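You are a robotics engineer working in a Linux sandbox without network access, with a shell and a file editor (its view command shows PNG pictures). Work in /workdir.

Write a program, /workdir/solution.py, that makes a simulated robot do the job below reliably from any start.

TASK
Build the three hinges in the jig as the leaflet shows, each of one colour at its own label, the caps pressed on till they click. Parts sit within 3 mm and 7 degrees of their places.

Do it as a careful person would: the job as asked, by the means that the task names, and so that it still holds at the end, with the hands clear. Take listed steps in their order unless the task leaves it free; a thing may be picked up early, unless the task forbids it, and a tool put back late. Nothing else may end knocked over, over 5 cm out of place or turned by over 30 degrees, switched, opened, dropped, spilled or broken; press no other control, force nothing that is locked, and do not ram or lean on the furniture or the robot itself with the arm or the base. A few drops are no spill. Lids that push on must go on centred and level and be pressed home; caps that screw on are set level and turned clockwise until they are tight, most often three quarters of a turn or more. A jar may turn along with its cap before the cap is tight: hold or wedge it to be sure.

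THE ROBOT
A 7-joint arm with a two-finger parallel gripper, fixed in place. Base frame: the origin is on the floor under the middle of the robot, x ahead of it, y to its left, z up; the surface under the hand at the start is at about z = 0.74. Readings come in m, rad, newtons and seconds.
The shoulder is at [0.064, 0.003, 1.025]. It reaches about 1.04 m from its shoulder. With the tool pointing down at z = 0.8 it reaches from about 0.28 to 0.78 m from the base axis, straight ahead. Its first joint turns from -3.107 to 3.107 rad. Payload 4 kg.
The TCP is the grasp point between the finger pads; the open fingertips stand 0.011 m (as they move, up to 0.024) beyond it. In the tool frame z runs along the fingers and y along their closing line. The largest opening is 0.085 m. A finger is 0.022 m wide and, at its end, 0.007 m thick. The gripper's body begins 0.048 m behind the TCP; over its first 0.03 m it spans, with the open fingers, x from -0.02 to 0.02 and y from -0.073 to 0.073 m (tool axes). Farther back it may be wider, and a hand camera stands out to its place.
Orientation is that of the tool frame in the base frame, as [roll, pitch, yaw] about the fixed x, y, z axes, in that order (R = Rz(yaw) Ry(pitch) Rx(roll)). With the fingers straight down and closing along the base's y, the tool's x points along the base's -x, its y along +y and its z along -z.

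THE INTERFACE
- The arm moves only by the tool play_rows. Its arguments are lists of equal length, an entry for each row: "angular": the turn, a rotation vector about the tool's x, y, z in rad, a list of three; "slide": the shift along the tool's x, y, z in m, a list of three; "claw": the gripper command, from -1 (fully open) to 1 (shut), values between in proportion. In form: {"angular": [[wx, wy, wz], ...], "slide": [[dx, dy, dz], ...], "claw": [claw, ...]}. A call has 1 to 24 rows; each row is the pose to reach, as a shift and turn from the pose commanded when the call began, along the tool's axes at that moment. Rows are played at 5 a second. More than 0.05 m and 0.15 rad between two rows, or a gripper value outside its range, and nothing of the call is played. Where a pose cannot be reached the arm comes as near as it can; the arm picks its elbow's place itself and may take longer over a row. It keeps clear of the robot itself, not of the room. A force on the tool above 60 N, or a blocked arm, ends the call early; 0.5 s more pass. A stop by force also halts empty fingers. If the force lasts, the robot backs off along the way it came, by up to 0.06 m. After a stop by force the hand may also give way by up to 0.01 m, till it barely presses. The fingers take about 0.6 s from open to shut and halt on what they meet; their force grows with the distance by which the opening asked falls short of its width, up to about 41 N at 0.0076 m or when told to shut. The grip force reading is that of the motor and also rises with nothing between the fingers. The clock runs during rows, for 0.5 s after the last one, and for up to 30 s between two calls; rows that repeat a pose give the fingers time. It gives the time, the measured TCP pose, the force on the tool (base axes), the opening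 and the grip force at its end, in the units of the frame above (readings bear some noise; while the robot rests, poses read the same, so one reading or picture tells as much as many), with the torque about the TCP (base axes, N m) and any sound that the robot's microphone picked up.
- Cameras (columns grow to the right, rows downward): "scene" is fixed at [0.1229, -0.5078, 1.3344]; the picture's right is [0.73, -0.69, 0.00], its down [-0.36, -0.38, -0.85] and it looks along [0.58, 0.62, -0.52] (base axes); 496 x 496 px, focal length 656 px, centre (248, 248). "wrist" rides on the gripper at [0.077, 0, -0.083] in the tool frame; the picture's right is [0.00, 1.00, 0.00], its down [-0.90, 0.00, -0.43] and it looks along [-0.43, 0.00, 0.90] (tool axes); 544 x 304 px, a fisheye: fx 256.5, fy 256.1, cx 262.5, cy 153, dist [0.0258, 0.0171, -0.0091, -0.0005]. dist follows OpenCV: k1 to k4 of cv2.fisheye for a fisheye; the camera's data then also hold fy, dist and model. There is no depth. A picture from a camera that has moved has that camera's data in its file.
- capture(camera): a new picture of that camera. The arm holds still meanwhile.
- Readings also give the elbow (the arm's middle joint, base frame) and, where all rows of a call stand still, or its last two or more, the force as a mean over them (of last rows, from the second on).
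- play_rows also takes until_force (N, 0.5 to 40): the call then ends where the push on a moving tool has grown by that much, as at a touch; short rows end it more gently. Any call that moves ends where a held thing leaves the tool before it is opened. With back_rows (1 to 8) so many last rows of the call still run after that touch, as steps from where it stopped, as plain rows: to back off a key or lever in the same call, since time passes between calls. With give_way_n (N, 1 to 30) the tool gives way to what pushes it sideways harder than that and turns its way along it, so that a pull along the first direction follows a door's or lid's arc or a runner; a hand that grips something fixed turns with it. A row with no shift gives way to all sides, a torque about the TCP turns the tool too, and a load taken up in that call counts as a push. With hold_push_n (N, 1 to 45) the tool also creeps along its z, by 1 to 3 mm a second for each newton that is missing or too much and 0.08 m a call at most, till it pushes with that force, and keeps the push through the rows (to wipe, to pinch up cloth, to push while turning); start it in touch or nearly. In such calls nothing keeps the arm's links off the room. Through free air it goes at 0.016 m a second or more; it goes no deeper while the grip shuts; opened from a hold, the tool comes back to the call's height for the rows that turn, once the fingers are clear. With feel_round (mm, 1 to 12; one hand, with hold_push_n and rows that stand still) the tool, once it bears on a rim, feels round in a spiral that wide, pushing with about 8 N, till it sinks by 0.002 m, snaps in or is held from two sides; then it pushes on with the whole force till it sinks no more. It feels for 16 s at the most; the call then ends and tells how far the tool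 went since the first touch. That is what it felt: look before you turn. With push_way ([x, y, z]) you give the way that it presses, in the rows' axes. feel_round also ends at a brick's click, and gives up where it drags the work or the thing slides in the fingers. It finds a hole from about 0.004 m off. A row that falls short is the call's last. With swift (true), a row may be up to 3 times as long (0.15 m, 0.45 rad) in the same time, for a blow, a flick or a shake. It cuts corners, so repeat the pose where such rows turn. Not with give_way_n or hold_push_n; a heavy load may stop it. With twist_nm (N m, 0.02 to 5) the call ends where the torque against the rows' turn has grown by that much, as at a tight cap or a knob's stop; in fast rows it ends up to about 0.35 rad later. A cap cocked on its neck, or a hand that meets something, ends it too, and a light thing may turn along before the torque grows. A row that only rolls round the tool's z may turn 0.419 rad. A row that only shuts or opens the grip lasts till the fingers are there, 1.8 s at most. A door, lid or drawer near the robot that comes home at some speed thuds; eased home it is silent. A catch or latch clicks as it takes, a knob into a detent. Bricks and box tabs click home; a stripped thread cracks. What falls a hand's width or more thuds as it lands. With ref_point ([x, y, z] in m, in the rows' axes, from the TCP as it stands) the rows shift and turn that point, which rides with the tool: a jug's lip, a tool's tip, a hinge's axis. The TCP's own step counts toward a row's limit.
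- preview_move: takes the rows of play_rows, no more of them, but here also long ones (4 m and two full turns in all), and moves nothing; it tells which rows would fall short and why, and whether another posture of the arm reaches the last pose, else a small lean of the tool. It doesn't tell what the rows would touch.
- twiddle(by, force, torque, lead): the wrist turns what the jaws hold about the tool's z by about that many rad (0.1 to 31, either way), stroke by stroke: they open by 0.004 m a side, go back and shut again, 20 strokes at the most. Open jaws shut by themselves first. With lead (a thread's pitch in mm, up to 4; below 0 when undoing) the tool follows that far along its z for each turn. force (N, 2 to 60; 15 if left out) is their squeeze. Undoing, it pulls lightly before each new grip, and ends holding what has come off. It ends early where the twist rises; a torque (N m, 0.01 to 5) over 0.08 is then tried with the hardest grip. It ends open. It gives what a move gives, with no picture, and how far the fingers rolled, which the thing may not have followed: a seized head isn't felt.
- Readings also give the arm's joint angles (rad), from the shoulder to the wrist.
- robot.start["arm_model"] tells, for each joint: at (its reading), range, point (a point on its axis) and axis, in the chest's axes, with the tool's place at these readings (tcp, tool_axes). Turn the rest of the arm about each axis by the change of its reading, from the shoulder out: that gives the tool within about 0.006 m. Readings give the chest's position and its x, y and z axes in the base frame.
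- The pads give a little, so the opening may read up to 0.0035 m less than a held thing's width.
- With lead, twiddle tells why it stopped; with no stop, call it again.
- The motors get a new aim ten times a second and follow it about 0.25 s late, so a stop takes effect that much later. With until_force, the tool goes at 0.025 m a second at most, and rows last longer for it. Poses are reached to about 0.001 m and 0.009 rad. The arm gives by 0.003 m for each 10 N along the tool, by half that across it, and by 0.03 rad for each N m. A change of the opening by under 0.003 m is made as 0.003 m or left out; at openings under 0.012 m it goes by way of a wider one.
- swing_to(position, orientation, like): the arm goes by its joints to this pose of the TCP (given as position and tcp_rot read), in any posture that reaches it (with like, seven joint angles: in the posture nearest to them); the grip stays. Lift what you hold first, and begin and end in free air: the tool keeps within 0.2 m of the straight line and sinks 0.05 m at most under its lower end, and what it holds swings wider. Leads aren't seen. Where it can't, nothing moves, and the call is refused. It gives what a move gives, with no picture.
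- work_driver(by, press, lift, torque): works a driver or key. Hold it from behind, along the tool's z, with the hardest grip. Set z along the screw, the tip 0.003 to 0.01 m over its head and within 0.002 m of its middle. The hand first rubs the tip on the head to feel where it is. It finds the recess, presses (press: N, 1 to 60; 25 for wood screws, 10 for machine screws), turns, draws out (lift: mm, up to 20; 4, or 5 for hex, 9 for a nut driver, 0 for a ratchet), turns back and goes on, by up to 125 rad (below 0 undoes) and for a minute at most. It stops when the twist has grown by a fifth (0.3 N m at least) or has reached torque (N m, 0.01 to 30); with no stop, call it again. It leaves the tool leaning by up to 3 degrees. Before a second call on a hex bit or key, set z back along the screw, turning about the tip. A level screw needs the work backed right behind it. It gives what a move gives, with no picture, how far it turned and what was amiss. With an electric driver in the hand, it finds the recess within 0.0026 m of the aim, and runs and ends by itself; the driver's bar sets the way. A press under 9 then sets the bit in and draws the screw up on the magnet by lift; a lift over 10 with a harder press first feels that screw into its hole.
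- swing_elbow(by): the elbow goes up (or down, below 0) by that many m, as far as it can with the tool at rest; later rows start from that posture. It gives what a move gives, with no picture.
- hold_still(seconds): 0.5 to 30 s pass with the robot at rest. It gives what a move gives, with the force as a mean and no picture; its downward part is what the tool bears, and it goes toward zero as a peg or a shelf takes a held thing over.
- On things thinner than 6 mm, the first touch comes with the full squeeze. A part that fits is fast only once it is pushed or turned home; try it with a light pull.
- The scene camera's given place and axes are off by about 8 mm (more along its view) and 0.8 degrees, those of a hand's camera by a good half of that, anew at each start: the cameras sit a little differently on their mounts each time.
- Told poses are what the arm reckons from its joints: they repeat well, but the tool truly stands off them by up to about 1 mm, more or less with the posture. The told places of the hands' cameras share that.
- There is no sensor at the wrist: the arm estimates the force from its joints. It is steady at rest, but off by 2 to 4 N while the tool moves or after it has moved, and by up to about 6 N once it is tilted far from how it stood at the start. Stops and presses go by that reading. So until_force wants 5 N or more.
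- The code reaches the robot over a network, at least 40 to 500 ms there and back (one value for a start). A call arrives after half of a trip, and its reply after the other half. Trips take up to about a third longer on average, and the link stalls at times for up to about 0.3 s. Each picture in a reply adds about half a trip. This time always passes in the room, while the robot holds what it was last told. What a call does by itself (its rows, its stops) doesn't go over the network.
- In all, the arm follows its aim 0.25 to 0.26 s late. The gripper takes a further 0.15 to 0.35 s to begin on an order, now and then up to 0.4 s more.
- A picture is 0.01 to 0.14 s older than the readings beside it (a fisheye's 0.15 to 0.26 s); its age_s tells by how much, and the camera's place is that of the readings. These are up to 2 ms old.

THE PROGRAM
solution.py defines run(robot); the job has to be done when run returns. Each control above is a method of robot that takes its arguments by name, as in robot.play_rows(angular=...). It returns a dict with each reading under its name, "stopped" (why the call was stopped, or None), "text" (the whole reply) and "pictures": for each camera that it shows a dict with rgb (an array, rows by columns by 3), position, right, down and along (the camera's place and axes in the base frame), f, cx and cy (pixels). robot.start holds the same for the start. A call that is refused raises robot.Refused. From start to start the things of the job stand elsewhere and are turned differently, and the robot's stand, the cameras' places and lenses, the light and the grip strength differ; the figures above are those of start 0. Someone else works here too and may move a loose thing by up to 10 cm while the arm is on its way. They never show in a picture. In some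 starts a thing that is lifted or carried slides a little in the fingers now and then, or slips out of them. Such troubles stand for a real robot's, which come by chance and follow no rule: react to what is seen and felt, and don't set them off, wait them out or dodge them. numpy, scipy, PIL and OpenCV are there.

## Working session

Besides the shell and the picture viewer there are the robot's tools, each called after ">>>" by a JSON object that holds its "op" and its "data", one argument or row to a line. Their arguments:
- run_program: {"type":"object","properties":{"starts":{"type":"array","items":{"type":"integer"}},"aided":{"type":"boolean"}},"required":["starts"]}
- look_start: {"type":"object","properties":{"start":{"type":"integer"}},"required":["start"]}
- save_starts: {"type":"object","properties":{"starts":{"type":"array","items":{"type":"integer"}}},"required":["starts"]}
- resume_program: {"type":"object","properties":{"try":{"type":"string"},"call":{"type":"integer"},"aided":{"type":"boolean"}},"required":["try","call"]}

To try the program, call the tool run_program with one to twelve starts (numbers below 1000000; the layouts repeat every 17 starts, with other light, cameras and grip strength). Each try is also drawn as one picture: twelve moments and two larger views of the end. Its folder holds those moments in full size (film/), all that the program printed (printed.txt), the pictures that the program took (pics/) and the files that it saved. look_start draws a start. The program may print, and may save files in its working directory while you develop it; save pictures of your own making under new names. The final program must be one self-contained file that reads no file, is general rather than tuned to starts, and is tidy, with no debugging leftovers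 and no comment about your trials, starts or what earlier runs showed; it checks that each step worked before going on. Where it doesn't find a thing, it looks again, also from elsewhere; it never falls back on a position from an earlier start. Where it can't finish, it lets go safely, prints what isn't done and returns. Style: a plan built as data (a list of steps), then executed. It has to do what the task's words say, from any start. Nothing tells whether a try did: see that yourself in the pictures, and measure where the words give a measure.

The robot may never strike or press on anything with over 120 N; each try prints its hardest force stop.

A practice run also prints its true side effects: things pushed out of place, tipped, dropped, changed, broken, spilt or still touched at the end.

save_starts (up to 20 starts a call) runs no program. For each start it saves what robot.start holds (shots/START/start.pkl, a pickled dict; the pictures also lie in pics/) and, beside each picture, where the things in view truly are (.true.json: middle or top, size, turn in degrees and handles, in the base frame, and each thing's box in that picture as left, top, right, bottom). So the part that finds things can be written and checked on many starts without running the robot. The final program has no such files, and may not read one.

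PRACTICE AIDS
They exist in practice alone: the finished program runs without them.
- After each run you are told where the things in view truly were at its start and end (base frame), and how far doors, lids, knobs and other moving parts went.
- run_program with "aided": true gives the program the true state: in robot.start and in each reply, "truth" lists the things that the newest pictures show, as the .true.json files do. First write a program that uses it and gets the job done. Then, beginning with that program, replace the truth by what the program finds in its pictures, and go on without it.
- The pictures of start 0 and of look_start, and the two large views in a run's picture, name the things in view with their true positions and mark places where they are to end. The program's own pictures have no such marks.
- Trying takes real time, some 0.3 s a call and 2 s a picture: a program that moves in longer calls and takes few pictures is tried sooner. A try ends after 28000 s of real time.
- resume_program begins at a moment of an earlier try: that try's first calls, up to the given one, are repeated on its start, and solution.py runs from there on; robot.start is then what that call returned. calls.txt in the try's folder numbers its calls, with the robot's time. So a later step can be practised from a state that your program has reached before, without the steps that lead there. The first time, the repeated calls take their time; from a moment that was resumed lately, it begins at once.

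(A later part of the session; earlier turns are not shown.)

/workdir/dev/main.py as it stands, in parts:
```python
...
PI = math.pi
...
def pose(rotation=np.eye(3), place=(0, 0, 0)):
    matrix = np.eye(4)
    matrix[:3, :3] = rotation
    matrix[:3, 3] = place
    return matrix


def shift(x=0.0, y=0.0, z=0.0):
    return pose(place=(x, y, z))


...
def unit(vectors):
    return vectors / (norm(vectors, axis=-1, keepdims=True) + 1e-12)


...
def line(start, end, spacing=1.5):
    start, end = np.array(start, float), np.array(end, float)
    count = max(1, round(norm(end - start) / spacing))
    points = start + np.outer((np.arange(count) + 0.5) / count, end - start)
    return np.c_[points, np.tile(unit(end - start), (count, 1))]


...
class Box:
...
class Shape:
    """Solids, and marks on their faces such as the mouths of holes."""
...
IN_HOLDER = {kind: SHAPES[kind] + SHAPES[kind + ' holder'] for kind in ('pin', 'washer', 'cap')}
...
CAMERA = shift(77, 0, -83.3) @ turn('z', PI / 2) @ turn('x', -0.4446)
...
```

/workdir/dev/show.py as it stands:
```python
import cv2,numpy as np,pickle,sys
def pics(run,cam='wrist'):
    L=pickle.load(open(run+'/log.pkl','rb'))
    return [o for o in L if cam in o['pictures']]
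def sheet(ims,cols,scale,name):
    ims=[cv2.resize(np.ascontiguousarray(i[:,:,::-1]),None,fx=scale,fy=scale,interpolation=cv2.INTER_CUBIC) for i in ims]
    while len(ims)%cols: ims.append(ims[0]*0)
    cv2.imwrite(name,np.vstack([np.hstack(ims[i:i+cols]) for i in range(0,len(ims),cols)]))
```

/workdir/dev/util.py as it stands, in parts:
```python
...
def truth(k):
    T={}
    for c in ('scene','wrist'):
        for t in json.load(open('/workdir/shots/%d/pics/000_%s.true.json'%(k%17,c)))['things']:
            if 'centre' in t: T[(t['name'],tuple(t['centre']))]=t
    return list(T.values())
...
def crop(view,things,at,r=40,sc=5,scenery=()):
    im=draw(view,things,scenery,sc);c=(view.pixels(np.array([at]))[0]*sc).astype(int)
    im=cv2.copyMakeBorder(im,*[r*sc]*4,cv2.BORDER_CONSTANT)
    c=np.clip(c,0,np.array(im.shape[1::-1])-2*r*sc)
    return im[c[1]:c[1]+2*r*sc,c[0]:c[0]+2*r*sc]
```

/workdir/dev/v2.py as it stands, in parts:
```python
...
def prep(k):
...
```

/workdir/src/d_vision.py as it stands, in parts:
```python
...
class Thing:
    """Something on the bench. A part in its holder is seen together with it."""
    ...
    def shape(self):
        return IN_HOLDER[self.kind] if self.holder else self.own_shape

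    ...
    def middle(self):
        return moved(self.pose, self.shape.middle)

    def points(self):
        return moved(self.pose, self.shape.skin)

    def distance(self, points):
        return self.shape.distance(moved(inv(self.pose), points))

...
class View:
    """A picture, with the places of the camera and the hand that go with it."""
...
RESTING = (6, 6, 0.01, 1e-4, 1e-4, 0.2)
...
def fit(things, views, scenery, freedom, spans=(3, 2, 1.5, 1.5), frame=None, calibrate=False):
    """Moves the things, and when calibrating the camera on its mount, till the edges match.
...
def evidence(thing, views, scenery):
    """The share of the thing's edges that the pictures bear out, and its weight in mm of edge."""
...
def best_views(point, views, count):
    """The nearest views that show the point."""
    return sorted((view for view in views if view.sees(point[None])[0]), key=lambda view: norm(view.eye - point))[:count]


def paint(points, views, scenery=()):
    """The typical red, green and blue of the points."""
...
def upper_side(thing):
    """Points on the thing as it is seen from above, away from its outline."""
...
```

```bash
cd /workdir; cat dev/util.py; echo ------; cat dev/t2.py; echo ------; cat dev/v2.py; echo ------; cat dev/v4.py
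```

```text
import sys,pickle,json,time,glob
sys.path.insert(0,'/workdir/dev')
from main import *
import main
from show import sheet
np.set_printoptions(suppress=True,precision=2,linewidth=170)
def truth(k):
    T={}
    for c in ('scene','wrist'):
        for t in json.load(open('/workdir/shots/%d/pics/000_%s.true.json'%(k%17,c)))['things']:
            if 'centre' in t: T[(t['name'],tuple(t['centre']))]=t
    return list(T.values())
def draw(view,things,scenery=(),sc=3,col=(255,0,0)):
    im=cv2.resize(view.picture['rgb'],None,fx=sc,fy=sc,interpolation=cv2.INTER_CUBIC).copy()
    for t in things:
        P,uv,n,_=view.trace(t,scenery)
        for p in uv: cv2.circle(im,tuple(np.round((p+.5)*sc-.5).astype(int)),1 if sc>3 else 0,col,-1)
    return im
def crop(view,things,at,r=40,sc=5,scenery=()):
    im=draw(view,things,scenery,sc);c=(view.pixels(np.array([at]))[0]*sc).astype(int)
    im=cv2.copyMakeBorder(im,*[r*sc]*4,cv2.BORDER_CONSTANT)
    c=np.clip(c,0,np.array(im.shape[1::-1])-2*r*sc)
    return im[c[1]:c[1]+2*r*sc,c[0]:c[0]+2*r*sc]
------

import pickle
class V0:
    def __init__(s,pic):
        s.pic=pic;R=Rotation.from_matrix(np.array([pic['right'],pic['down'],pic['along']]).T).as_matrix()
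        s.camera=pose(R,1e3*np.array(pic['position']))
    def ortho(s,P):
        C=moved(inv(s.camera),P.reshape(-1,3));c=s.pic
        r=np.hypot(C[:,0],C[:,1])+1e-9;t=np.arctan2(r,C[:,2])
        d=t*np.polyval(np.r_[c['dist'][::-1],1],t*t)/r if 'dist' in c else 1/np.maximum(C[:,2],1)
        uv=(C[:,:2]*d[:,None]*c['f']+[c['cx'],c['cy']]).astype(np.float32).reshape(P.shape[0],P.shape[1],2)
        uv[t.reshape(P.shape[:2])>1.1]=-9
        return cv2.remap(c['rgb'],uv,None,cv2.INTER_LINEAR).astype(float)
def rect(views,z,test,B=None):
    P=lattice(np.arange(-400,1100,4),np.arange(-1100,1100,4),[z]).reshape(375,550,3)
    m=np.any([test(*v.ortho(P).transpose(2,0,1)) for v in views],0)
    if B is not None: m&=(abs(moved(inv(B),P))[...,:2]<[370,170]).all(-1)
    m=ndimage.binary_opening(ndimage.binary_closing(m,iterations=2),iterations=2)
    l,n=ndimage.label(m);k=np.bincount(l[l>0]).argmax()
    (x,y),(a,b),an=cv2.minAreaRect(P[l==k][:,:2].astype(np.float32))
    an=math.radians(an)
    if a<b: a,b,an=b,a,an+PI/2
    if math.sin(an-math.atan2(y,x))>0: an+=PI
    return shift(x,y,z)@turn('z',an),a,b
def run(robot):
    np.set_printoptions(suppress=True,precision=2,linewidth=170)
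    a=Arm(robot);log=[]
    B,L,W=rect([V0(robot.start['pictures']['scene'])],750,lambda r,g,b:(b>1.5*r+5)&(b>1.25*g))
    az=bearing(B[:3,3]-a.shoulder)
    a.swing(shift(*a.shoulder)@turn('z',az)@shift(420,0,0)@pointing(0,0))
    def look(target,dist,wish,tag):
        q0=a.joints(a.aim,1);opts=[];sight=(wish@CAMERA)[:3,2];h0=bearing(wish[:3,0])
        for h,p in itertools.product(np.radians(np.arange(-180,180,15)),np.radians(np.arange(-25,60,10))):
            R=pointing(h0+h,p);c=R@CAMERA
            T=shift(*(target-dist*c[:3,2]-c[:3,3]))@R
            opts.append((4*angle_between(c[:3,2],sight)+abs(h)+a.strain(T),T))
        T=min(opts,key=lambda o:o[0])[1];q1=a.joints(T)
        ok=a.follow(lambda t:a.tool_at(q0+(q1-q0)*t),35)
        if not ok: print('FAIL',a.reply['text']);a.swing(T)
        log.append(dict(pic=robot.capture(camera='wrist')['pictures']['wrist'],tag=tag,at=a.at,opening=a.opening))
        return np.array(a.reply['joint angles'])-q1
    out=bearing(B[:3,1]);E=[]
    for row,xs in ((-115,np.linspace(-L/2+65,L/2-65,5)),(50,np.linspace(L/2-65,-L/2+65,5))):
        for x in xs: E.append(look(moved(B,(x,row,0)),280,pointing(out,math.radians(25)),'survey'))
    J,l,w=rect([V0(o['pic']) for o in log],772,lambda r,g,b:(g>1.3*r+5)&(g>1.1*b),B)
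    t=(J[:3,3]+moved(B,(0,-70,10)))/2
    for h,p in ((55,5),(120,-5),(-55,5),(-120,-5),(0,45)):
        E.append(look(t,215,pointing(out+math.radians(h),math.radians(p)),'calib'))
    print(B[:3,3],L,W,J[:3,3],l,w,np.abs(E).max(0))
    pickle.dump(dict(log=log,scene=robot.start['pictures']['scene']),open('log.pkl','wb'))
    if abs(robot.start['position'][0]-.4462)<.001:
      a.slide(shift(430,-150,950)@pointing(0,0));a.swing(a.aim)
      a.grip(60)
      for sg,pits in ((1,(0,45,55,62,70)),(-1,(0,30,))):
       for pit in pits:
        p=math.radians(sg*pit);h=-1.5 if sg>0 else .9
        G=shift(400,-150,800)@pointing(h,p)
        a.slide(shift(400,-150,840)@pose(a.aim[:3,:3])); a.slide(shift(400,-150,840)@pointing(h,0)); a.slide(G)
        a.slide(shift(z=-60)@G,3,until_force=7)
        print(pit,sg,'z',a.at[2,3],np.array([moved(a.at,b.corners())[:,2].min()-740 for b in fingers(a.opening)+HAND_BODY[3:4]]),a.force)
------
from util import *
def prep(k):
    D=pickle.load(open('runs/010_start%d/log.pkl'%k,'rb'))
    V=[View(o['pic'],opening=o['opening'],doubt=6) for o in D['log']];S=V[:10];C=V[10:]
    blue=lambda r,g,b:(b>1.5*r+5)&(b>1.25*g)
    B,L,W=Chart([View(D['scene'])],shift(400,0),700,1100,4).rectangle(750,blue)
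    B,L,W=Chart(S,B,500,300,2).rectangle(750,blue)
    J,l,w=Chart(S,B,L/2+20,W/2+20,2).rectangle(772,lambda r,g,b:(g>1.3*r+5)&(g>1.1*b))
    best=[];U=S[2:3]+S[7:8]+C
    for a in (0,PI):
        for v in V: v.camera=v.tool@CAMERA
        j=Thing('jig',J@shift(z=-22)@turn('z',a))
        M=fit([j],U,[],LEVEL,(14,12,10,8,7,6,5,4,3,2,2,1.5,1.5),calibrate=True)
        best.append((evidence(j,U,[])[0],j,M))
    e,jig,M=max(best,key=lambda b:b[0])
    for v in V: v.camera=v.tool@CAMERA@M;v.doubt=2
    B,L,W=Chart(S,B,500,300,2).rectangle(750,blue)
    board=Thing('board',B@shift(z=-10),shape=Shape([Box((-L/2,L/2),(-W/2,W/2),(0,10))],spacing=5))
    print(k,[round(float(b[0]),2) for b in best],untwist(M)*[1,1,1,1e3,1e3,1e3],np.array([evidence(jig,[v],[])[0] for v in C]),L,W)
    return V,S,C,jig,board
if __name__=='__main__':
  for k in map(int,sys.argv[1:]):
    V,S,C,jig,board=prep(k);t0=time.time()
    L,W=board.shape.bounds.high[:2];z0=jig.pose[2,3]
    ch=Chart(S,board.pose,L+70,W+90)
    H=[]
    for r in RESTS:
        for fl in (z0,z0-10):
            if r.holder and fl<z0: continue
            ms=[]
            for s,T in ch.matches(Thing(r.kind,T:=None,r.holder).shape,r.pose,fl,r.level,r.turns):
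                t=Thing(r.kind,T,r.holder);m=t.middle;m[2]=z0-5
                d=board.distance(m[None])[0]
                m[2]=z0+11
                if (d<15 if fl==z0 else d>-4.9) and jig.distance(m[None])[0]>3: ms.append((s,t))
            ms.sort(key=lambda m:-m[0])
            for s,t in ms[:7]:
                vs=sorted(V,key=lambda v:norm(v.eye-t.middle)-300*v.sees(t.middle[None])[0])[:4]
                fit([t],vs,[jig],RESTING)
                e,l=evidence(t,vs,[jig]);H.append((t,r,fl,s,e,l))
    pickle.dump(H,open('tmp/H%d.pkl'%k,'wb'))
    print('time',time.time()-t0)
    for tt in truth(k):
        if 'jig' in tt['name']: continue
        c=np.array(tt['centre'])*1e3
        near=sorted([h for h in H if norm(h[0].middle[:2]-c[:2])<22],key=lambda h:-(h[4]-.25)*h[5])
        print(tt['name'],tt['tilt'],' | '.join('%s%d%s d%.1f s%.2f e%.2f l%d'%(h[0].kind[:6],RESTS.index(h[1]) if 0 else [x is h[1] for x in RESTS].index(True),'T' if h[2]<z0 else '',norm(h[0].middle[:2]-c[:2]),h[3],h[4],h[5]) for h in near[:3]))
    cs=np.array([t['centre'] for t in truth(k)])*1e3
    far=sorted([h for h in H if norm(h[0].middle[:2]-cs[:,:2],axis=1).min()>22],key=lambda h:-h[4])
    print('false',[(h[0].kind,h[0].middle.round(),round(float(h[3]),2),round(float(h[4]),2),int(h[5])) for h in far[:4]])
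------
from v2 import *
def one(k):
    V,S,C,jig,board=prep(k);t0=time.time()
    if board.pose[:3,1]@(board.pose[:3,3]-[60,0,0])*1<0: board.pose=board.pose@turn('z',PI)
    L,W=board.shape.bounds.high[:2];z0=jig.pose[2,3]
    ch=Chart(S,board.pose,L+150,W+150,3);col,seen=ch.blend(z0-10)
    x,y,_=moved(inv(board.pose),ch.places).transpose(2,0,1)
    off=seen&((abs(x)>L+8)|(abs(y)>W+8))
    tab=np.median(col[off&(abs(y)<W+50)&(abs(x)<L+50)],0)
    rel=np.log(col+1)-np.log(tab+1)
    bright=off&(rel[...,0]>.27)
    P=moved(inv(board.pose),ch.largest(bright&(y>W)&(y<W+110)&(abs(x)<L)))
    c=[P[(P[:,1]+s*P[:,0]).argmin()] for s in (.12,-.12)]
    lf=Thing('leaflet',board.pose@shift(*((c[0]+c[1])/2)[:2])@turn('z',bearing(c[1]-c[0]))@turn('x',-.47))
    fit([lf],S[5:],[],(6,6,.01,.03,1e-4,.05),(6,4,3,2,1.5))
    print('  leaflet',c,untwist(inv(board.pose)@lf.pose),evidence(lf,S[5:],[]).share)
    clut=ndimage.binary_opening(off&((rel[...,0]>.27)|(np.ptp(rel,axis=2)>.3)),iterations=2)
    im=col.copy();im[clut]=im[clut]*.5+[120,0,0]
    ch=Chart(S,board.pose,L+70,W+90)
    H=[]
    for ri,r in enumerate(RESTS):
        for fl in (z0,z0-10):
            if r.holder and fl<z0: continue
            ms=[]
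            for s,T in ch.matches(Thing(r.kind,None,r.holder).shape,r.pose,fl,r.level,r.turns):
                t=Thing(r.kind,T,r.holder);m=t.middle;m[2]=z0-5
                d=board.distance(m[None])[0]
                m[2]=z0+11;q=moved(inv(lf.pose),m)
                if s>.35 and (d<15 if fl==z0 else d>-4.9) and jig.distance(m[None])[0]>3 and not(abs(q[0])<205 and q[1]>-12): ms.append((s,t))
            ms.sort(key=lambda m:-m[0])
            for s,t in ms[:18]:
                vs=best_views(t.middle,V,4)
                fit([t],vs,[jig],RESTING)
                H.append((t,ri,fl<z0,s,evidence(t,vs,[jig]),paint(upper_side(t),vs)))
    sw=[paint(moved(jig.pose@p,lattice(np.arange(-18,0,2),np.arange(-29,-18,2),[12])),best_views(moved(jig.pose@p,(0,0,0)),V,4)) for p in POCKETS]
    pickle.dump((H,tab,sw,paint(moved(board.pose,lattice(np.arange(-300,300,20),[-110,-100,100],[10])),S)),open('tmp/H%d.pkl'%k,'wb'))
    print('  time',time.time()-t0,len(H))
    return im.astype(np.uint8)[::-1][:190,:345]
if __name__=='__main__':
    ims=[one(int(k)) for k in sys.argv[2:]]
    sheet(ims,3,1.5,'tmp/%s.png'%sys.argv[1])
```

View /workdir/start0/pics/000_scene.png

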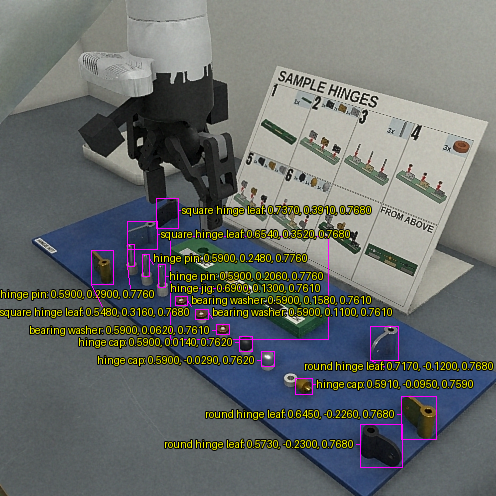

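```bash
cd /workdir; cat > dev/v5.py <<'EOF'
from util import *
for k in (17,21,22,23,24,25,26,28,29,30,31,33):
    H,tab,sw,mat=pickle.load(open('tmp/H%d.pkl'%k,'rb'))
    T=[t for t in truth(k) if 'jig' not in t['name']]
    cs=np.array([t['centre'] for t in T])*1e3
    print('==',k,k%17,'tab',tab.round(),'mat',mat.round(),'sw',[s.round() for s in sw],len(T))
    sel=[]
    for h in sorted(H,key=lambda h:-h[4].weight):
        t=h[0]
        if h[4].share<.25: continue
        if any((o[0].distance(t.points())<-.0).mean()>.03 or (t.distance(o[0].points())<0).mean()>.03 or norm(o[0].middle[:2]-t.middle[:2])<12 for o in sel): continue
        sel.append(h)
    out=[]
    for h in sorted(sel,key=lambda h:(h[0].kind,-h[4].weight)):
        d=norm(cs[:,:2]-h[0].middle[:2],axis=1);i=d.argmin()
        ok=d[i]<6 and h[0].kind.split()[0] in T[i]['name'] and h[0].kind!='cap holder'
        if not ok or h[4].share<.42: out.append('   %s %s r%d%s s%.2f e%.2f w%.0f %s %s d%.0f'%('OK' if ok else '--',h[0].kind,h[1],'T' if h[2] else '',h[3],h[4].share,h[4].weight,h[5].round(),T[i]['name'] if d[i]<25 else '',d[i]))
    print('\n'.join(out))
    for t,c in zip(T,cs):
        if not any(norm(c[:2]-h[0].middle[:2])<6 and h[0].kind.split()[0] in t['name'] for h in sel): print('   MISSING',t['name'],c,t['tilt'])
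EOF
python dev/v5.py | cut -c1-200
```

```text
== 17 0 tab [107. 108. 105.] mat [ 69.  84. 119.] sw [array([184., 176., 170.]), array([202., 154.,  56.]), array([52., 49., 46.])] 15
   OK cap r8 s0.63 e0.39 w18 [147. 142. 140.] hinge cap d1
   -- cap holder r10 s0.98 e0.79 w66 [169. 160. 147.] hinge cap d22
   -- pin r5 s0.68 e0.47 w40 [149. 142. 133.]  d155
   -- pin r5T s0.70 e0.43 w34 [68. 66. 61.]  d213
   -- pin r5T s0.76 e0.88 w32 [ 72. 118.  78.]  d133
   -- pin r5 s0.67 e0.42 w29 [87. 87. 86.]  d120
   -- pin r5 s0.67 e0.41 w29 [106. 107. 107.]  d99
   -- pin r5T s0.75 e0.35 w21 [121. 115. 103.]  d213
   -- pin r5 s0.67 e0.36 w20 [82. 82. 81.]  d191
   -- pin r5 s0.67 e0.33 w15 [75. 76. 74.]  d211
   -- pin r5 s0.77 e0.30 w7 [ 69. 116.  77.]  d134
== 21 4 tab [ 96. 101. 109.] mat [ 59.  78. 121.] sw [array([168., 168., 177.]), array([175., 140.,  53.]), array([38., 38., 41.])] 15
   OK cap r9 s0.71 e0.41 w16 [119.  94.  43.] hinge cap d1
   OK cap r8 s0.57 e0.31 w10 [118. 120. 130.] hinge cap d0
   -- cap holder r10 s0.98 e0.65 w52 [132. 133. 133.]  d42
   -- pin r5T s0.65 e0.46 w37 [56. 58. 62.]  d168
   -- pin r5T s0.74 e0.45 w36 [66. 69. 73.]  d172
   -- pin r5 s0.65 e0.37 w23 [ 89.  94. 106.]  d37
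   -- pin r5T s0.78 e0.37 w22 [67. 70. 74.]  d216
   -- pin r5T s0.67 e0.36 w21 [75. 79. 84.]  d149
   -- pin r5 s0.71 e0.34 w19 [ 96. 102. 111.]  d74
   -- pin r5 s0.62 e0.35 w19 [ 87.  92. 101.]  d73
   -- pin r5T s0.68 e0.31 w14 [70. 73. 78.]  d235
   -- pin r5 s0.62 e0.30 w12 [ 90.  95. 105.]  d35
   -- pin r5 s0.61 e0.28 w9 [102. 108. 116.]  d76
   -- pin r5T s0.64 e0.33 w9 [54. 95. 70.]  d140
   -- pin r5T s0.66 e0.27 w7 [64. 67. 71.]  d234
   -- pin r5T s0.80 e0.26 w6 [109. 109. 108.]  d202
   -- pin r5 s0.63 e0.27 w5 [47. 81. 58.]  d113
== 22 5 tab [120. 127. 131.] mat [ 70.  92. 138.] sw [array([204., 205., 209.]), array([212., 173.,  70.]), array([41., 41., 42.])] 15
   OK cap r8 s0.60 e0.32 w10 [142. 116.  59.] hinge cap d1
   OK cap r8 s0.62 e0.31 w9 [152. 156. 164.] hinge cap d1
   -- cap holder r10 s1.02 e0.80 w70 [170. 170. 164.]  d43
   -- pin r5T s0.74 e0.51 w45 [110. 118. 126.]  d51
   -- pin r5T s0.86 e0.46 w37 [157. 156. 151.]  d134
   -- pin r5 s0.69 e0.44 w35 [114. 121. 128.]  d66
   -- pin r5T s0.81 e0.42 w32 [128. 129. 122.]  d223
   -- pin r5 s0.76 e0.43 w29 [71. 77. 79.]  d124
   -- pin r5 s0.72 e0.43 w28 [75. 80. 84.]  d165
   -- pin r5 s0.67 e0.38 w25 [105. 112. 117.]  d51
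   -- pin r5T s0.82 e0.36 w22 [156. 155. 149.]  d188
   -- pin r5 s0.74 e0.37 w21 [73. 78. 81.]  d127
   -- pin r5T s0.67 e0.36 w21 [92. 96. 98.]  d232
   -- pin r5 s0.74 e0.36 w20 [73. 78. 80.]  d121
   -- pin r5T s0.71 e0.27 w8 [71. 79. 81.]  d143
== 23 6 tab [118. 123. 120.] mat [ 74.  96. 137.] sw [array([208., 206., 200.]), array([238., 190.,  69.]), array([62., 61., 58.])] 15
   OK cap r8 s0.61 e0.36 w15 [154. 156. 156.] hinge cap d1
   -- pin r5T s0.79 e0.51 w44 [128. 133. 130.]  d82
   -- pin r5 s0.76 e0.43 w29 [137. 142. 140.]  d91
   -- pin r5 s0.69 e0.41 w26 [131. 136. 133.]  d58
   -- pin r5T s0.75 e0.37 w22 [91. 92. 87.]  d162
   -- pin r5T s0.69 e0.34 w18 [111. 116. 113.]  d76
   -- pin r5 s0.72 e0.41 w18 [68. 97. 96.]  d136
   -- pin r5T s0.76 e0.34 w18 [89. 91. 87.]  d111
   -- pin r5T s0.72 e0.35 w17 [91. 94. 90.]  d233
   -- pin r5T s0.69 e0.32 w15 [96. 98. 93.]  d203
   -- pin r5T s0.71 e0.33 w12 [ 84. 142.  98.]  d135
   -- pin r5T s0.71 e0.29 w12 [140. 139. 125.]  d239
   -- pin r5 s0.69 e0.30 w11 [87. 91. 89.]  d157
   -- pin r5 s0.71 e0.30 w10 [80. 83. 81.]  d106
   -- pin r5 s0.70 e0.26 w6 [81. 85. 83.]  d105
== 24 7 tab [103. 103.  99.] mat [ 66.  82. 116.] sw [array([163., 154., 148.]), array([196., 149.,  53.]), array([47., 44., 41.])] 15
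   OK cap r9T s0.48 e0.25 w3 [48. 56. 75.] hinge cap d5
   -- cap holder r10 s0.95 e0.73 w55 [156. 147. 134.]  d41
   -- cap holder r10T s0.43 e0.27 w6 [99. 77. 41.] hinge cap d3
   -- cap holder r10T s0.39 e0.25 w4 [160. 151. 143.]  d92
   -- pin r5 s0.67 e0.41 w30 [108. 108. 106.]  d71
   -- pin r5T s0.67 e0.40 w27 [110. 110. 108.]  d61
   -- pin r5 s0.76 e0.40 w26 [70. 69. 67.]  d134
   -- pin r5T s0.70 e0.38 w24 [80. 78. 73.]  d201
   -- pin r5T s0.77 e0.37 w24 [128. 121. 109.]  d214
   -- pin r5T s0.69 e0.36 w21 [77. 75. 72.]  d142
   -- pin r5 s0.67 e0.35 w20 [59. 58. 57.]  d143
   -- pin r5T s0.75 e0.35 w17 [66. 68. 69.]  d149
   -- pin r5T s0.68 e0.29 w11 [83. 80. 76.]  d174
   -- pin r5 s0.65 e0.28 w8 [71. 71. 69.]  d102
   -- pin r5T s0.66 e0.27 w7 [77. 75. 73.]  d237
   OK square leaf r0 s0.88 e0.40 w68 [108. 104. 100.] square hinge leaf d1
== 25 8 tab [118. 121. 119.] mat [ 73.  93. 132.] sw [array([202., 196., 191.]), array([246., 193.,  69.]), array([64., 62., 60.])] 15
   OK cap r8 s0.58 e0.36 w14 [158. 156. 157.] hinge cap d1
   -- pin r5 s0.71 e0.43 w34 [ 99. 102. 101.]  d92
   -- pin r5 s0.72 e0.44 w32 [84. 87. 89.]  d142
   -- pin r5T s0.82 e0.42 w32 [93. 93. 89.]  d113
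   -- pin r5 s0.70 e0.42 w29 [75. 78. 76.]  d98
   -- pin r5T s0.81 e0.38 w25 [143. 140. 127.]  d170
   -- pin r5 s0.69 e0.37 w24 [134. 137. 135.]  d52
   -- pin r5 s0.73 e0.36 w22 [75. 77. 76.]  d86
   -- pin r5 s0.69 e0.35 w21 [88. 92. 93.]  d91
   -- pin r5 s0.69 e0.36 w19 [77. 80. 79.]  d162
   -- pin r5T s0.72 e0.34 w18 [91. 93. 91.]  d172
   -- pin r5T s0.72 e0.33 w17 [82. 83. 81.]  d223
   -- pin r5T s0.70 e0.31 w14 [75. 78. 76.]  d97
   -- pin r5T s0.76 e0.30 w13 [82. 83. 80.]  d158
   -- pin r5T s0.77 e0.31 w13 [84. 86. 84.]  d230
== 26 9 tab [111. 118. 121.] mat [ 70.  92. 135.] sw [array([191., 192., 194.]), array([208., 168.,  64.]), array([52., 54., 53.])] 15
   OK cap r8 s0.57 e0.30 w9 [145. 147. 151.] hinge cap d0
   -- pin r5T s0.60 e0.45 w35 [109. 115. 121.]  d62
   -- pin r5T s0.80 e0.45 w32 [141. 141. 134.]  d214
   -- pin r5 s0.64 e0.41 w25 [112. 119. 124.]  d63
   -- pin r5T s0.64 e0.38 w22 [109. 116. 120.]  d104
   -- pin r5 s0.65 e0.34 w19 [109. 115. 120.]  d90
   -- pin r5 s0.63 e0.33 w14 [83. 89. 93.]  d157
   -- pin r5T s0.60 e0.30 w13 [82. 88. 91.]  d73
   -- pin r5 s0.62 e0.31 w13 [100. 107. 110.]  d72
   -- pin r5T s0.70 e0.27 w5 [ 69. 122.  89.]  d136
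   -- pin r5 s0.68 e0.26 w5 [46. 70. 73.]  d117
   -- washer r6 s0.58 e0.41 w27 [143. 114.  44.] hinge cap d0
   MISSING hinge cap [540.  28. 762.] 0
== 28 11 tab [ 97. 108. 118.] mat [ 58.  79. 125.] sw [array([174., 182., 194.]), array([183., 153.,  61.]), array([41., 44., 47.])] 15
   OK cap r8 s0.59 e0.31 w9 [130. 137. 149.] hinge cap d1
   -- cap r9T s0.55 e0.27 w3 [133. 138. 141.]  d120
   -- pin r5 s0.69 e0.46 w36 [ 96. 106. 118.]  d66
   -- pin r5 s0.70 e0.43 w32 [ 88.  99. 110.]  d82
   -- pin r5T s0.71 e0.37 w23 [69. 74. 78.]  d131
   -- pin r5T s0.74 e0.37 w22 [62. 69. 77.]  d179
   -- pin r5 s0.75 e0.34 w19 [65. 72. 78.]  d152
   -- pin r5T s0.80 e0.31 w14 [128. 134. 134.]  d150
   -- pin r5T s0.71 e0.28 w9 [65. 71. 77.]  d230
   -- pin r5 s0.74 e0.28 w9 [64. 71. 77.]  d165
   -- pin r5 s0.73 e0.26 w6 [68. 75. 81.]  d85
   -- pin r5T s0.76 e0.26 w5 [63. 70. 77.]  d161
== 29 12 tab [125. 129. 140.] mat [ 78. 100. 154.] sw [array([218., 214., 228.]), array([224., 177.,  67.]), array([49., 47., 51.])] 15
   -- pin r5T s0.75 e0.49 w43 [85. 85. 88.]  d210
   -- pin r5 s0.72 e0.39 w27 [ 98. 101. 113.]  d149
   -- pin r5 s0.67 e0.37 w23 [130. 133. 147.]  d89
   -- pin r5T s0.72 e0.36 w19 [84. 85. 91.]  d235
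   -- pin r5T s0.67 e0.33 w16 [80. 80. 86.]  d123
   -- pin r5 s0.74 e0.37 w15 [ 68. 116.  77.]  d171
   -- pin r5T s0.70 e0.32 w14 [90. 91. 98.]  d215
   -- pin r5T s0.69 e0.31 w13 [88. 89. 96.]  d202
   -- pin r5 s0.67 e0.29 w9 [ 98. 102. 112.]  d71
   -- pin r5T s0.77 e0.28 w9 [143. 140. 140.]  d209
   -- pin r5 s0.67 e0.27 w7 [130. 133. 145.]  d76
   -- pin r5T s0.67 e0.26 w6 [ 94. 100. 111.]  d58
   OK round leaf r1 s0.90 e0.42 w51 [152. 151. 161.] round hinge leaf d0
   OK square leaf r0 s0.84 e0.39 w58 [165. 133.  60.] square hinge leaf d1
   OK square leaf r0 s0.95 e0.36 w54 [131. 129. 141.] square hinge leaf d1
   -- washer r6 s0.64 e0.37 w23 [148. 116.  48.] hinge cap d1
   -- washer r6 s0.54 e0.25 w4 [142. 140. 152.] hinge cap d2
   MISSING hinge cap [ 640. -129.  762.] 0
   MISSING hinge cap [ 640. -172.  762.] 0
== 30 13 tab [130. 137. 140.] mat [ 80. 104. 155.] sw [array([216., 216., 219.]), array([228., 189.,  75.]), array([55., 55., 55.])] 15
   -- cap holder r10T s0.59 e0.28 w8 [18. 23. 35.] round hinge leaf d14
   -- pin r5T s0.84 e0.50 w44 [85. 87. 86.]  d159
   -- pin r5T s0.76 e0.41 w29 [ 99. 102. 104.]  d179
   -- pin r5T s0.82 e0.38 w25 [163. 163. 155.]  d171
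   -- pin r5 s0.77 e0.37 w22 [84. 88. 90.]  d95
   -- pin r5T s0.72 e0.34 w19 [ 95.  98. 100.]  d235
   -- pin r5 s0.72 e0.34 w18 [140. 147. 151.]  d72
   -- pin r5 s0.75 e0.35 w18 [81. 86. 87.]  d158
   -- pin r5T s0.72 e0.32 w16 [87. 90. 91.]  d231
   -- pin r5T s0.72 e0.28 w8 [138. 145. 150.]  d75
   -- pin r5 s0.74 e0.26 w3 [ 63. 106.  75.]  d133
   -- washer r7 s0.45 e0.33 w13 [44. 51. 32.] square hinge leaf d22
   MISSING square hinge leaf [508. 159. 765.] 17
== 31 14 tab [84. 91. 95.] mat [ 51.  70. 108.] sw [array([154., 156., 161.]), array([167., 136.,  50.]), array([39., 39., 41.])] 15
   OK cap r8 s0.55 e0.25 w3 [114. 117. 123.] hinge cap d1
   -- cap holder r10 s0.97 e0.65 w48 [126. 127. 123.]  d43
   -- cap holder r10 s0.47 e0.26 w5 [107.  85.  29.] hinge cap d2
   -- pin r5T s0.78 e0.45 w37 [105. 106. 103.]  d221
   -- pin r5 s0.67 e0.45 w35 [80. 85. 91.]  d32
   -- pin r5T s0.63 e0.43 w33 [72. 78. 83.]  d74
   -- pin r5T s0.67 e0.41 w29 [56. 58. 58.]  d190
   -- pin r5 s0.62 e0.36 w21 [71. 76. 82.]  d65
   -- pin r5T s0.69 e0.35 w20 [69. 73. 77.]  d191
   -- pin r5 s0.62 e0.34 w18 [65. 70. 74.]  d205
   -- pin r5T s0.67 e0.33 w16 [72. 76. 78.]  d141
   -- pin r5 s0.62 e0.32 w16 [69. 74. 79.]  d144
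   -- pin r5 s0.63 e0.25 w4 [63. 68. 73.]  d198
   -- square leaf r0T s0.42 e0.26 w8 [29. 42. 55.]  d128
== 33 16 tab [114. 116. 119.] mat [ 71.  90. 133.] sw [array([188., 182., 184.]), array([221., 173.,  65.]), array([52., 50., 50.])] 15
   OK cap r8 s0.56 e0.31 w9 [157. 155. 163.] hinge cap d1
   -- cap holder r10 s1.01 e0.76 w64 [180. 176. 169.]  d42
   -- pin r5T s0.74 e0.43 w29 [81. 81. 82.]  d105
   -- pin r5 s0.69 e0.43 w28 [127. 129. 134.]  d36
   -- pin r5 s0.69 e0.39 w27 [103. 105. 109.]  d65
   -- pin r5 s0.68 e0.39 w26 [79. 82. 85.]  d112
   -- pin r5T s0.75 e0.38 w24 [86. 86. 87.]  d161
   -- pin r5T s0.72 e0.37 w22 [94. 94. 95.]  d197
   -- pin r5T s0.71 e0.36 w20 [91. 91. 93.]  d134
   -- pin r5T s0.73 e0.35 w20 [151. 147. 140.]  d222
   -- pin r5 s0.70 e0.35 w18 [80. 82. 84.]  d141
   -- pin r5T s0.79 e0.34 w16 [92. 92. 94.]  d238
   -- pin r5 s0.70 e0.41 w14 [ 65. 103.  78.]  d150
   -- pin r5T s0.81 e0.33 w14 [88. 88. 89.]  d230
   -- pin r5 s0.72 e0.31 w14 [76. 78. 80.]  d138
   -- pin r5 s0.68 e0.31 w14 [75. 76. 79.]  d154
   OK square leaf r2 s0.86 e0.41 w58 [152. 116.  45.] square hinge leaf d1
   -- washer r6 s0.39 e0.33 w15 [146. 112.  45.] hinge cap d3
   MISSING hinge cap [ 563. -207.  759.] 94
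```

```bash
cd /workdir; cat dev/show.py | head -30; cat > dev/v6.py <<'EOF'
from v2 import *
ims=[]
for k in (29,33):
    V,S,C,jig,board=prep(k)
    H=pickle.load(open('tmp/H%d.pkl'%k,'rb'))[0]
    for t in truth(k):
        if 'cap' not in t['name']: continue
        c=np.array(t['centre'])*1e3
        hs=sorted([h for h in H if h[0].kind=='cap' and norm(h[0].middle[:2]-c[:2])<8],key=lambda h:-h[4].weight)
        print(k,c,t['tilt'],t.get('size'),[(h[1],h[2],round(float(h[3]),2),round(float(h[4].share),2)) for h in hs])
        th=hs[0][0] if hs else Thing('cap',shift(c[0],c[1],751),True)
        vs=best_views(c,V,4)
        for v in vs: ims+= [crop(v,[],c,22,5),crop(v,[th],c,22,5)]
sheet(ims,8,1,'tmp/a.png')
EOF
python dev/v6.py
```

```text
import cv2,numpy as np,pickle,sys
def pics(run,cam='wrist'):
    L=pickle.load(open(run+'/log.pkl','rb'))
    return [o for o in L if cam in o['pictures']]
def sheet(ims,cols,scale,name):
    ims=[cv2.resize(np.ascontiguousarray(i[:,:,::-1]),None,fx=scale,fy=scale,interpolation=cv2.INTER_CUBIC) for i in ims]
    while len(ims)%cols: ims.append(ims[0]*0)
    cv2.imwrite(name,np.vstack([np.hstack(ims[i:i+cols]) for i in range(0,len(ims),cols)]))
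29 [0.72, 0.32] [ 2.    1.85  1.52 -9.13  6.93 -8.85] [0.78 0.74 0.8  0.67 0.63] 760.0 278.0
29 [ 640. -129.  762.] 0 [0.018, 0.018, 0.023] [(8, np.False_, 0.56, 0.25), (9, np.True_, 0.44, 0.17)]
29 [ 640. -172.  762.] 0 [0.018, 0.018, 0.023] [(8, np.False_, 0.8, 0.4), (9, np.True_, 0.49, 0.2), (9, np.False_, 0.5, 0.13)]
29 [640. -86. 762.] 0 [0.018, 0.018, 0.023] [(8, np.False_, 0.87, 0.63), (9, np.False_, 0.51, 0.17), (9, np.True_, 0.51, 0.14)]
33 [0.43, 0.77] [ -0.69  -0.98  -1.83 -10.04  -1.16  -0.7 ] [0.86 0.77 0.79 0.73 0.77] 756.0 278.0
33 [ 540. -129.  762.] 0 [0.018, 0.018, 0.023] [(8, np.False_, 0.56, 0.31), (9, np.True_, 0.5, 0.23)]
33 [ 563. -207.  759.] 94 [0.018, 0.018, 0.023] [(9, np.False_, 0.71, 0.36), (8, np.False_, 0.58, 0.31), (9, np.True_, 0.59, 0.24)]
33 [540. -86. 762.] 0 [0.018, 0.018, 0.023] [(8, np.False_, 0.9, 0.73), (9, np.False_, 0.55, 0.27)]
```

View /workdir/tmp/a.png

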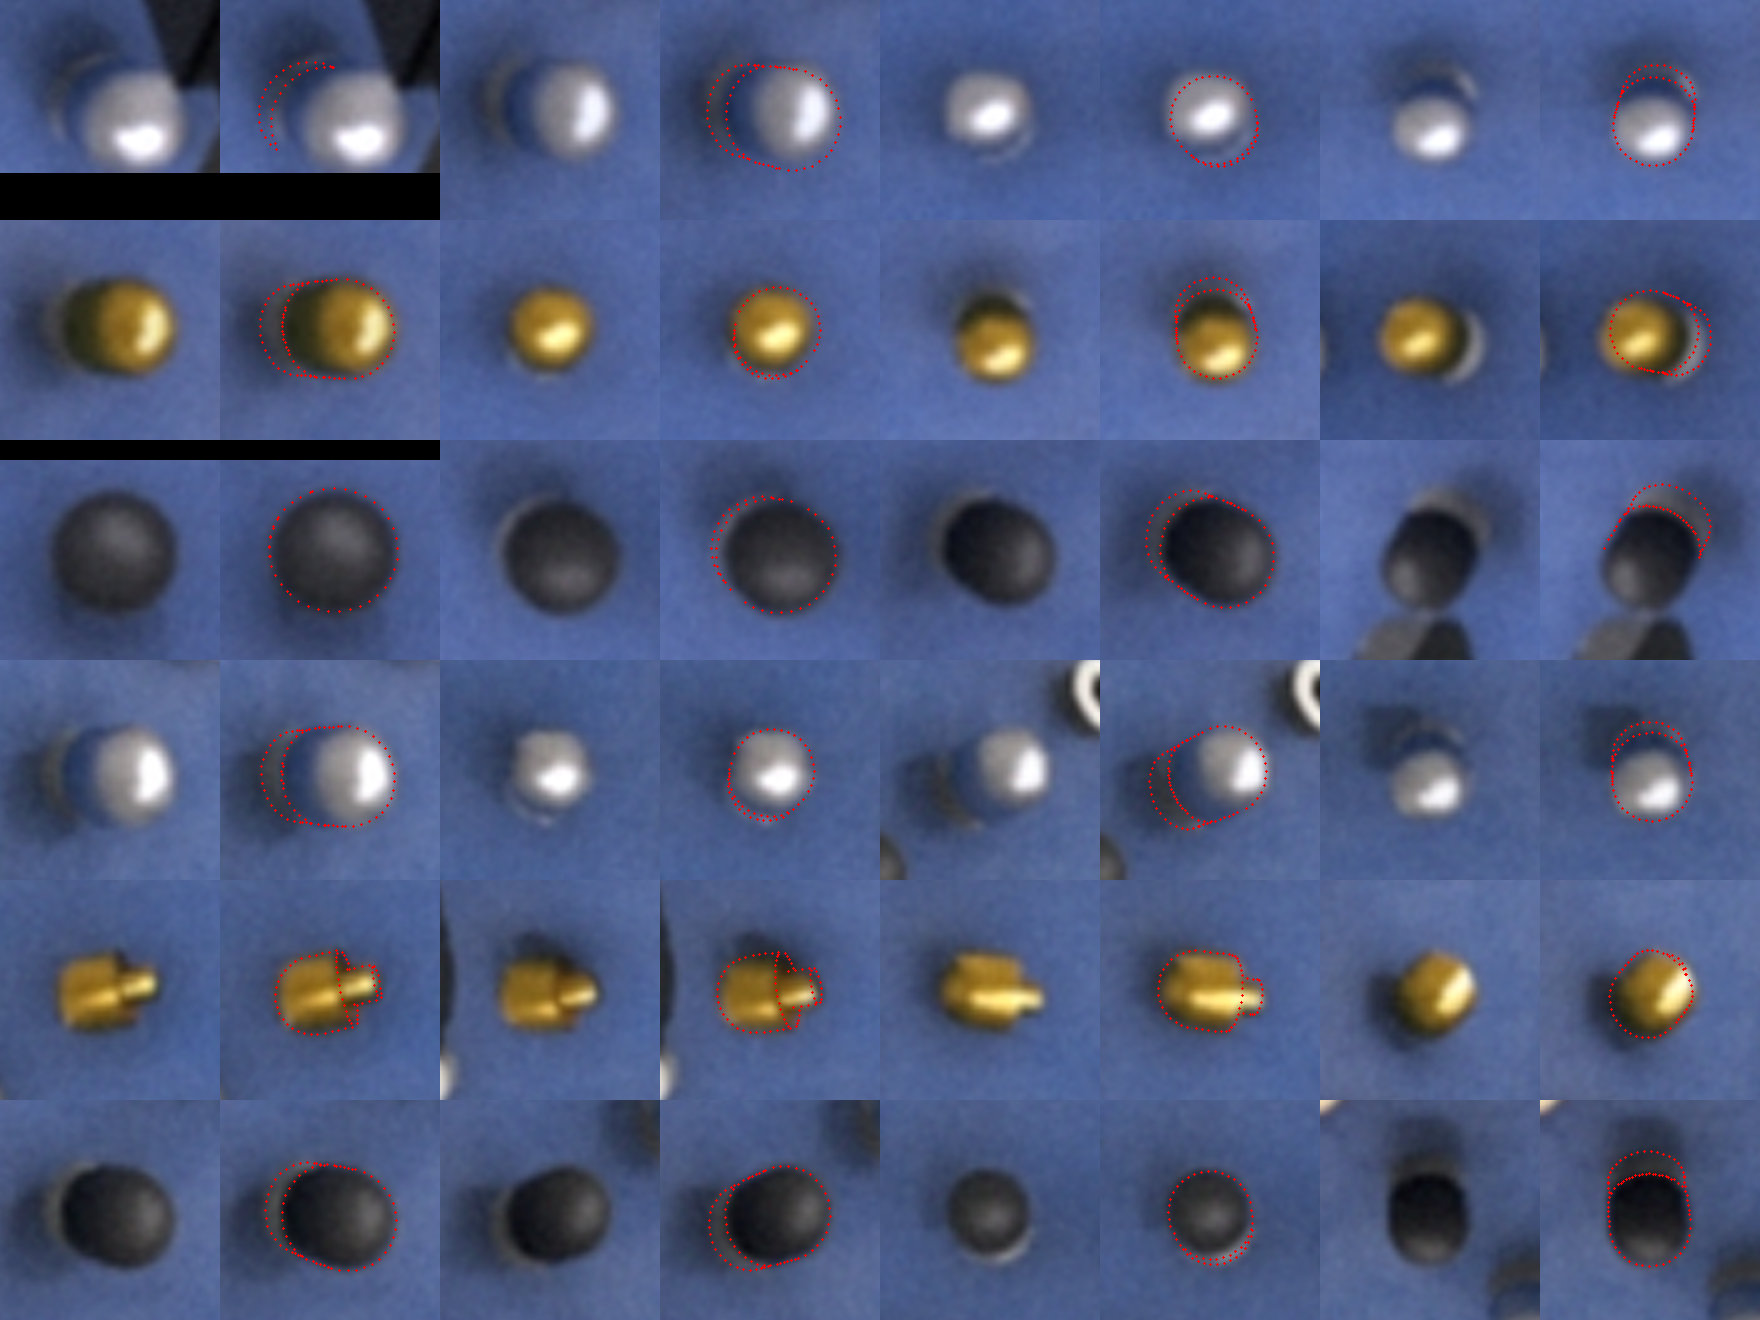

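```bash
cd /workdir; cat > dev/v7.py <<'EOF'
from v2 import *
import os
def P(k):
    f='tmp/P%d.pkl'%k
    if not os.path.exists(f):
        V,S,C,jig,board=prep(k)
        pickle.dump((inv(V[0].tool@CAMERA)@V[0].camera,jig.pose,board.pose,board.shape.bounds.high),open(f,'wb'))
    M,jp,bp,h=pickle.load(open(f,'rb'))
    D=pickle.load(open('runs/010_start%d/log.pkl'%k,'rb'))
    V=[View(o['pic'],M,opening=o['opening'],doubt=2) for o in D['log']]
    return V,V[:10],V[10:],Thing('jig',jp),Thing('board',bp,shape=Shape([Box((-h[0],h[0]),(-h[1],h[1]),(0,10))],spacing=5))
class Gleam(Shape):
    dip=.3;both=False
    def edges(self,eye):
        b=[s for s in self.solids if isinstance(s,Ball)][0]
        a=np.linspace(0,2*PI,33)
        h=np.c_[np.cos(a)*math.cos(self.dip),np.sin(a)*math.cos(self.dip),0*a-math.sin(self.dip)]
        p=b.centre+b.radius*unit(h+unit(eye-b.centre))
        e=np.vstack([line(x,y) for x,y in zip(p,p[1:])]);e[:,:3]=b.centre+b.radius*unit(e[:,:3]-b.centre)
        e=e[e[:,2]>b.centre[2]]
        return np.vstack([e,Shape.edges(self,eye)]) if self.both else e
if __name__=='__main__':
  G=Gleam(IN_HOLDER['cap'].solids)
  R={}
  for k in (17,23,24,25,26,28,29,30,31,33):
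    V,S,C,jig,board=P(k)
    ws=[]
    for t in truth(k):
        c=np.array(t['centre'])*1e3
        if 'washer' in t['name']:
            th=Thing('washer',shift(c[0],c[1],759),True);fit([th],best_views(c,V,4),[],RESTING);ws.append(th.pose[:2,3]-c[:2])
    off=np.mean(ws,0)
    for t in truth(k):
        if 'cap' not in t['name'] or t['tilt']>5: continue
        c=np.array(t['centre'])*1e3;vs=best_views(c,V,4)
        th=Thing('cap',shift(c[0],c[1],751),True);col=paint(upper_side(th),vs)
        name='black' if col[0]<90 else 'brass' if col[0]>1.5*col[2] else 'zinc'
        for m in (None,(0,0),(.15,0),(.3,0),(.45,0),(.3,1)):
            th=Thing('cap',shift(c[0]+off[0]+.7,c[1]+off[1]-.7,751),m is None,None if m is None else G)
            if m: G.dip,G.both=m
            fit([th],vs,[],RESTING);R.setdefault((name,str(m)),[]).append((norm(th.pose[:2,3]-c[:2]-off),evidence(th,vs,[]).share))
  for key in sorted(R): print(key,np.mean(R[key],0),np.max(R[key],0)[0].round(2),np.min(R[key],0)[1].round(2))
EOF
time python dev/v7.py | tail -18
```

```text
('black', '(0, 0)') [2.04 0.33] 2.31 0.2
('black', '(0.15, 0)') [1.83 0.33] 2.11 0.3
('black', '(0.3, 0)') [1.33 0.34] 1.67 0.27
('black', '(0.3, 1)') [0.45 0.56] 0.9 0.48
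('black', '(0.45, 0)') [0.95 0.4 ] 1.21 0.35
('black', 'None') [0.39 0.7 ] 0.72 0.62
('brass', '(0, 0)') [1.5  0.56] 2.08 0.51
('brass', '(0.15, 0)') [1.07 0.55] 1.55 0.45
('brass', '(0.3, 0)') [0.68 0.53] 1.02 0.36
('brass', '(0.3, 1)') [0.46 0.51] 0.95 0.38
('brass', '(0.45, 0)') [0.65 0.5 ] 1.46 0.32
('brass', 'None') [0.43 0.51] 0.99 0.39
('zinc', '(0, 0)') [1.48 0.59] 1.74 0.52
('zinc', '(0.15, 0)') [1.06 0.58] 1.5 0.5
('zinc', '(0.3, 0)') [0.53 0.52] 1.01 0.47
('zinc', '(0.3, 1)') [0.37 0.37] 0.73 0.31
('zinc', '(0.45, 0)') [0.42 0.44] 0.98 0.39
('zinc', 'None') [0.39 0.32] 1.08 0.23
real	0m16.657s
user	0m20.849s
sys	0m0.183s
```

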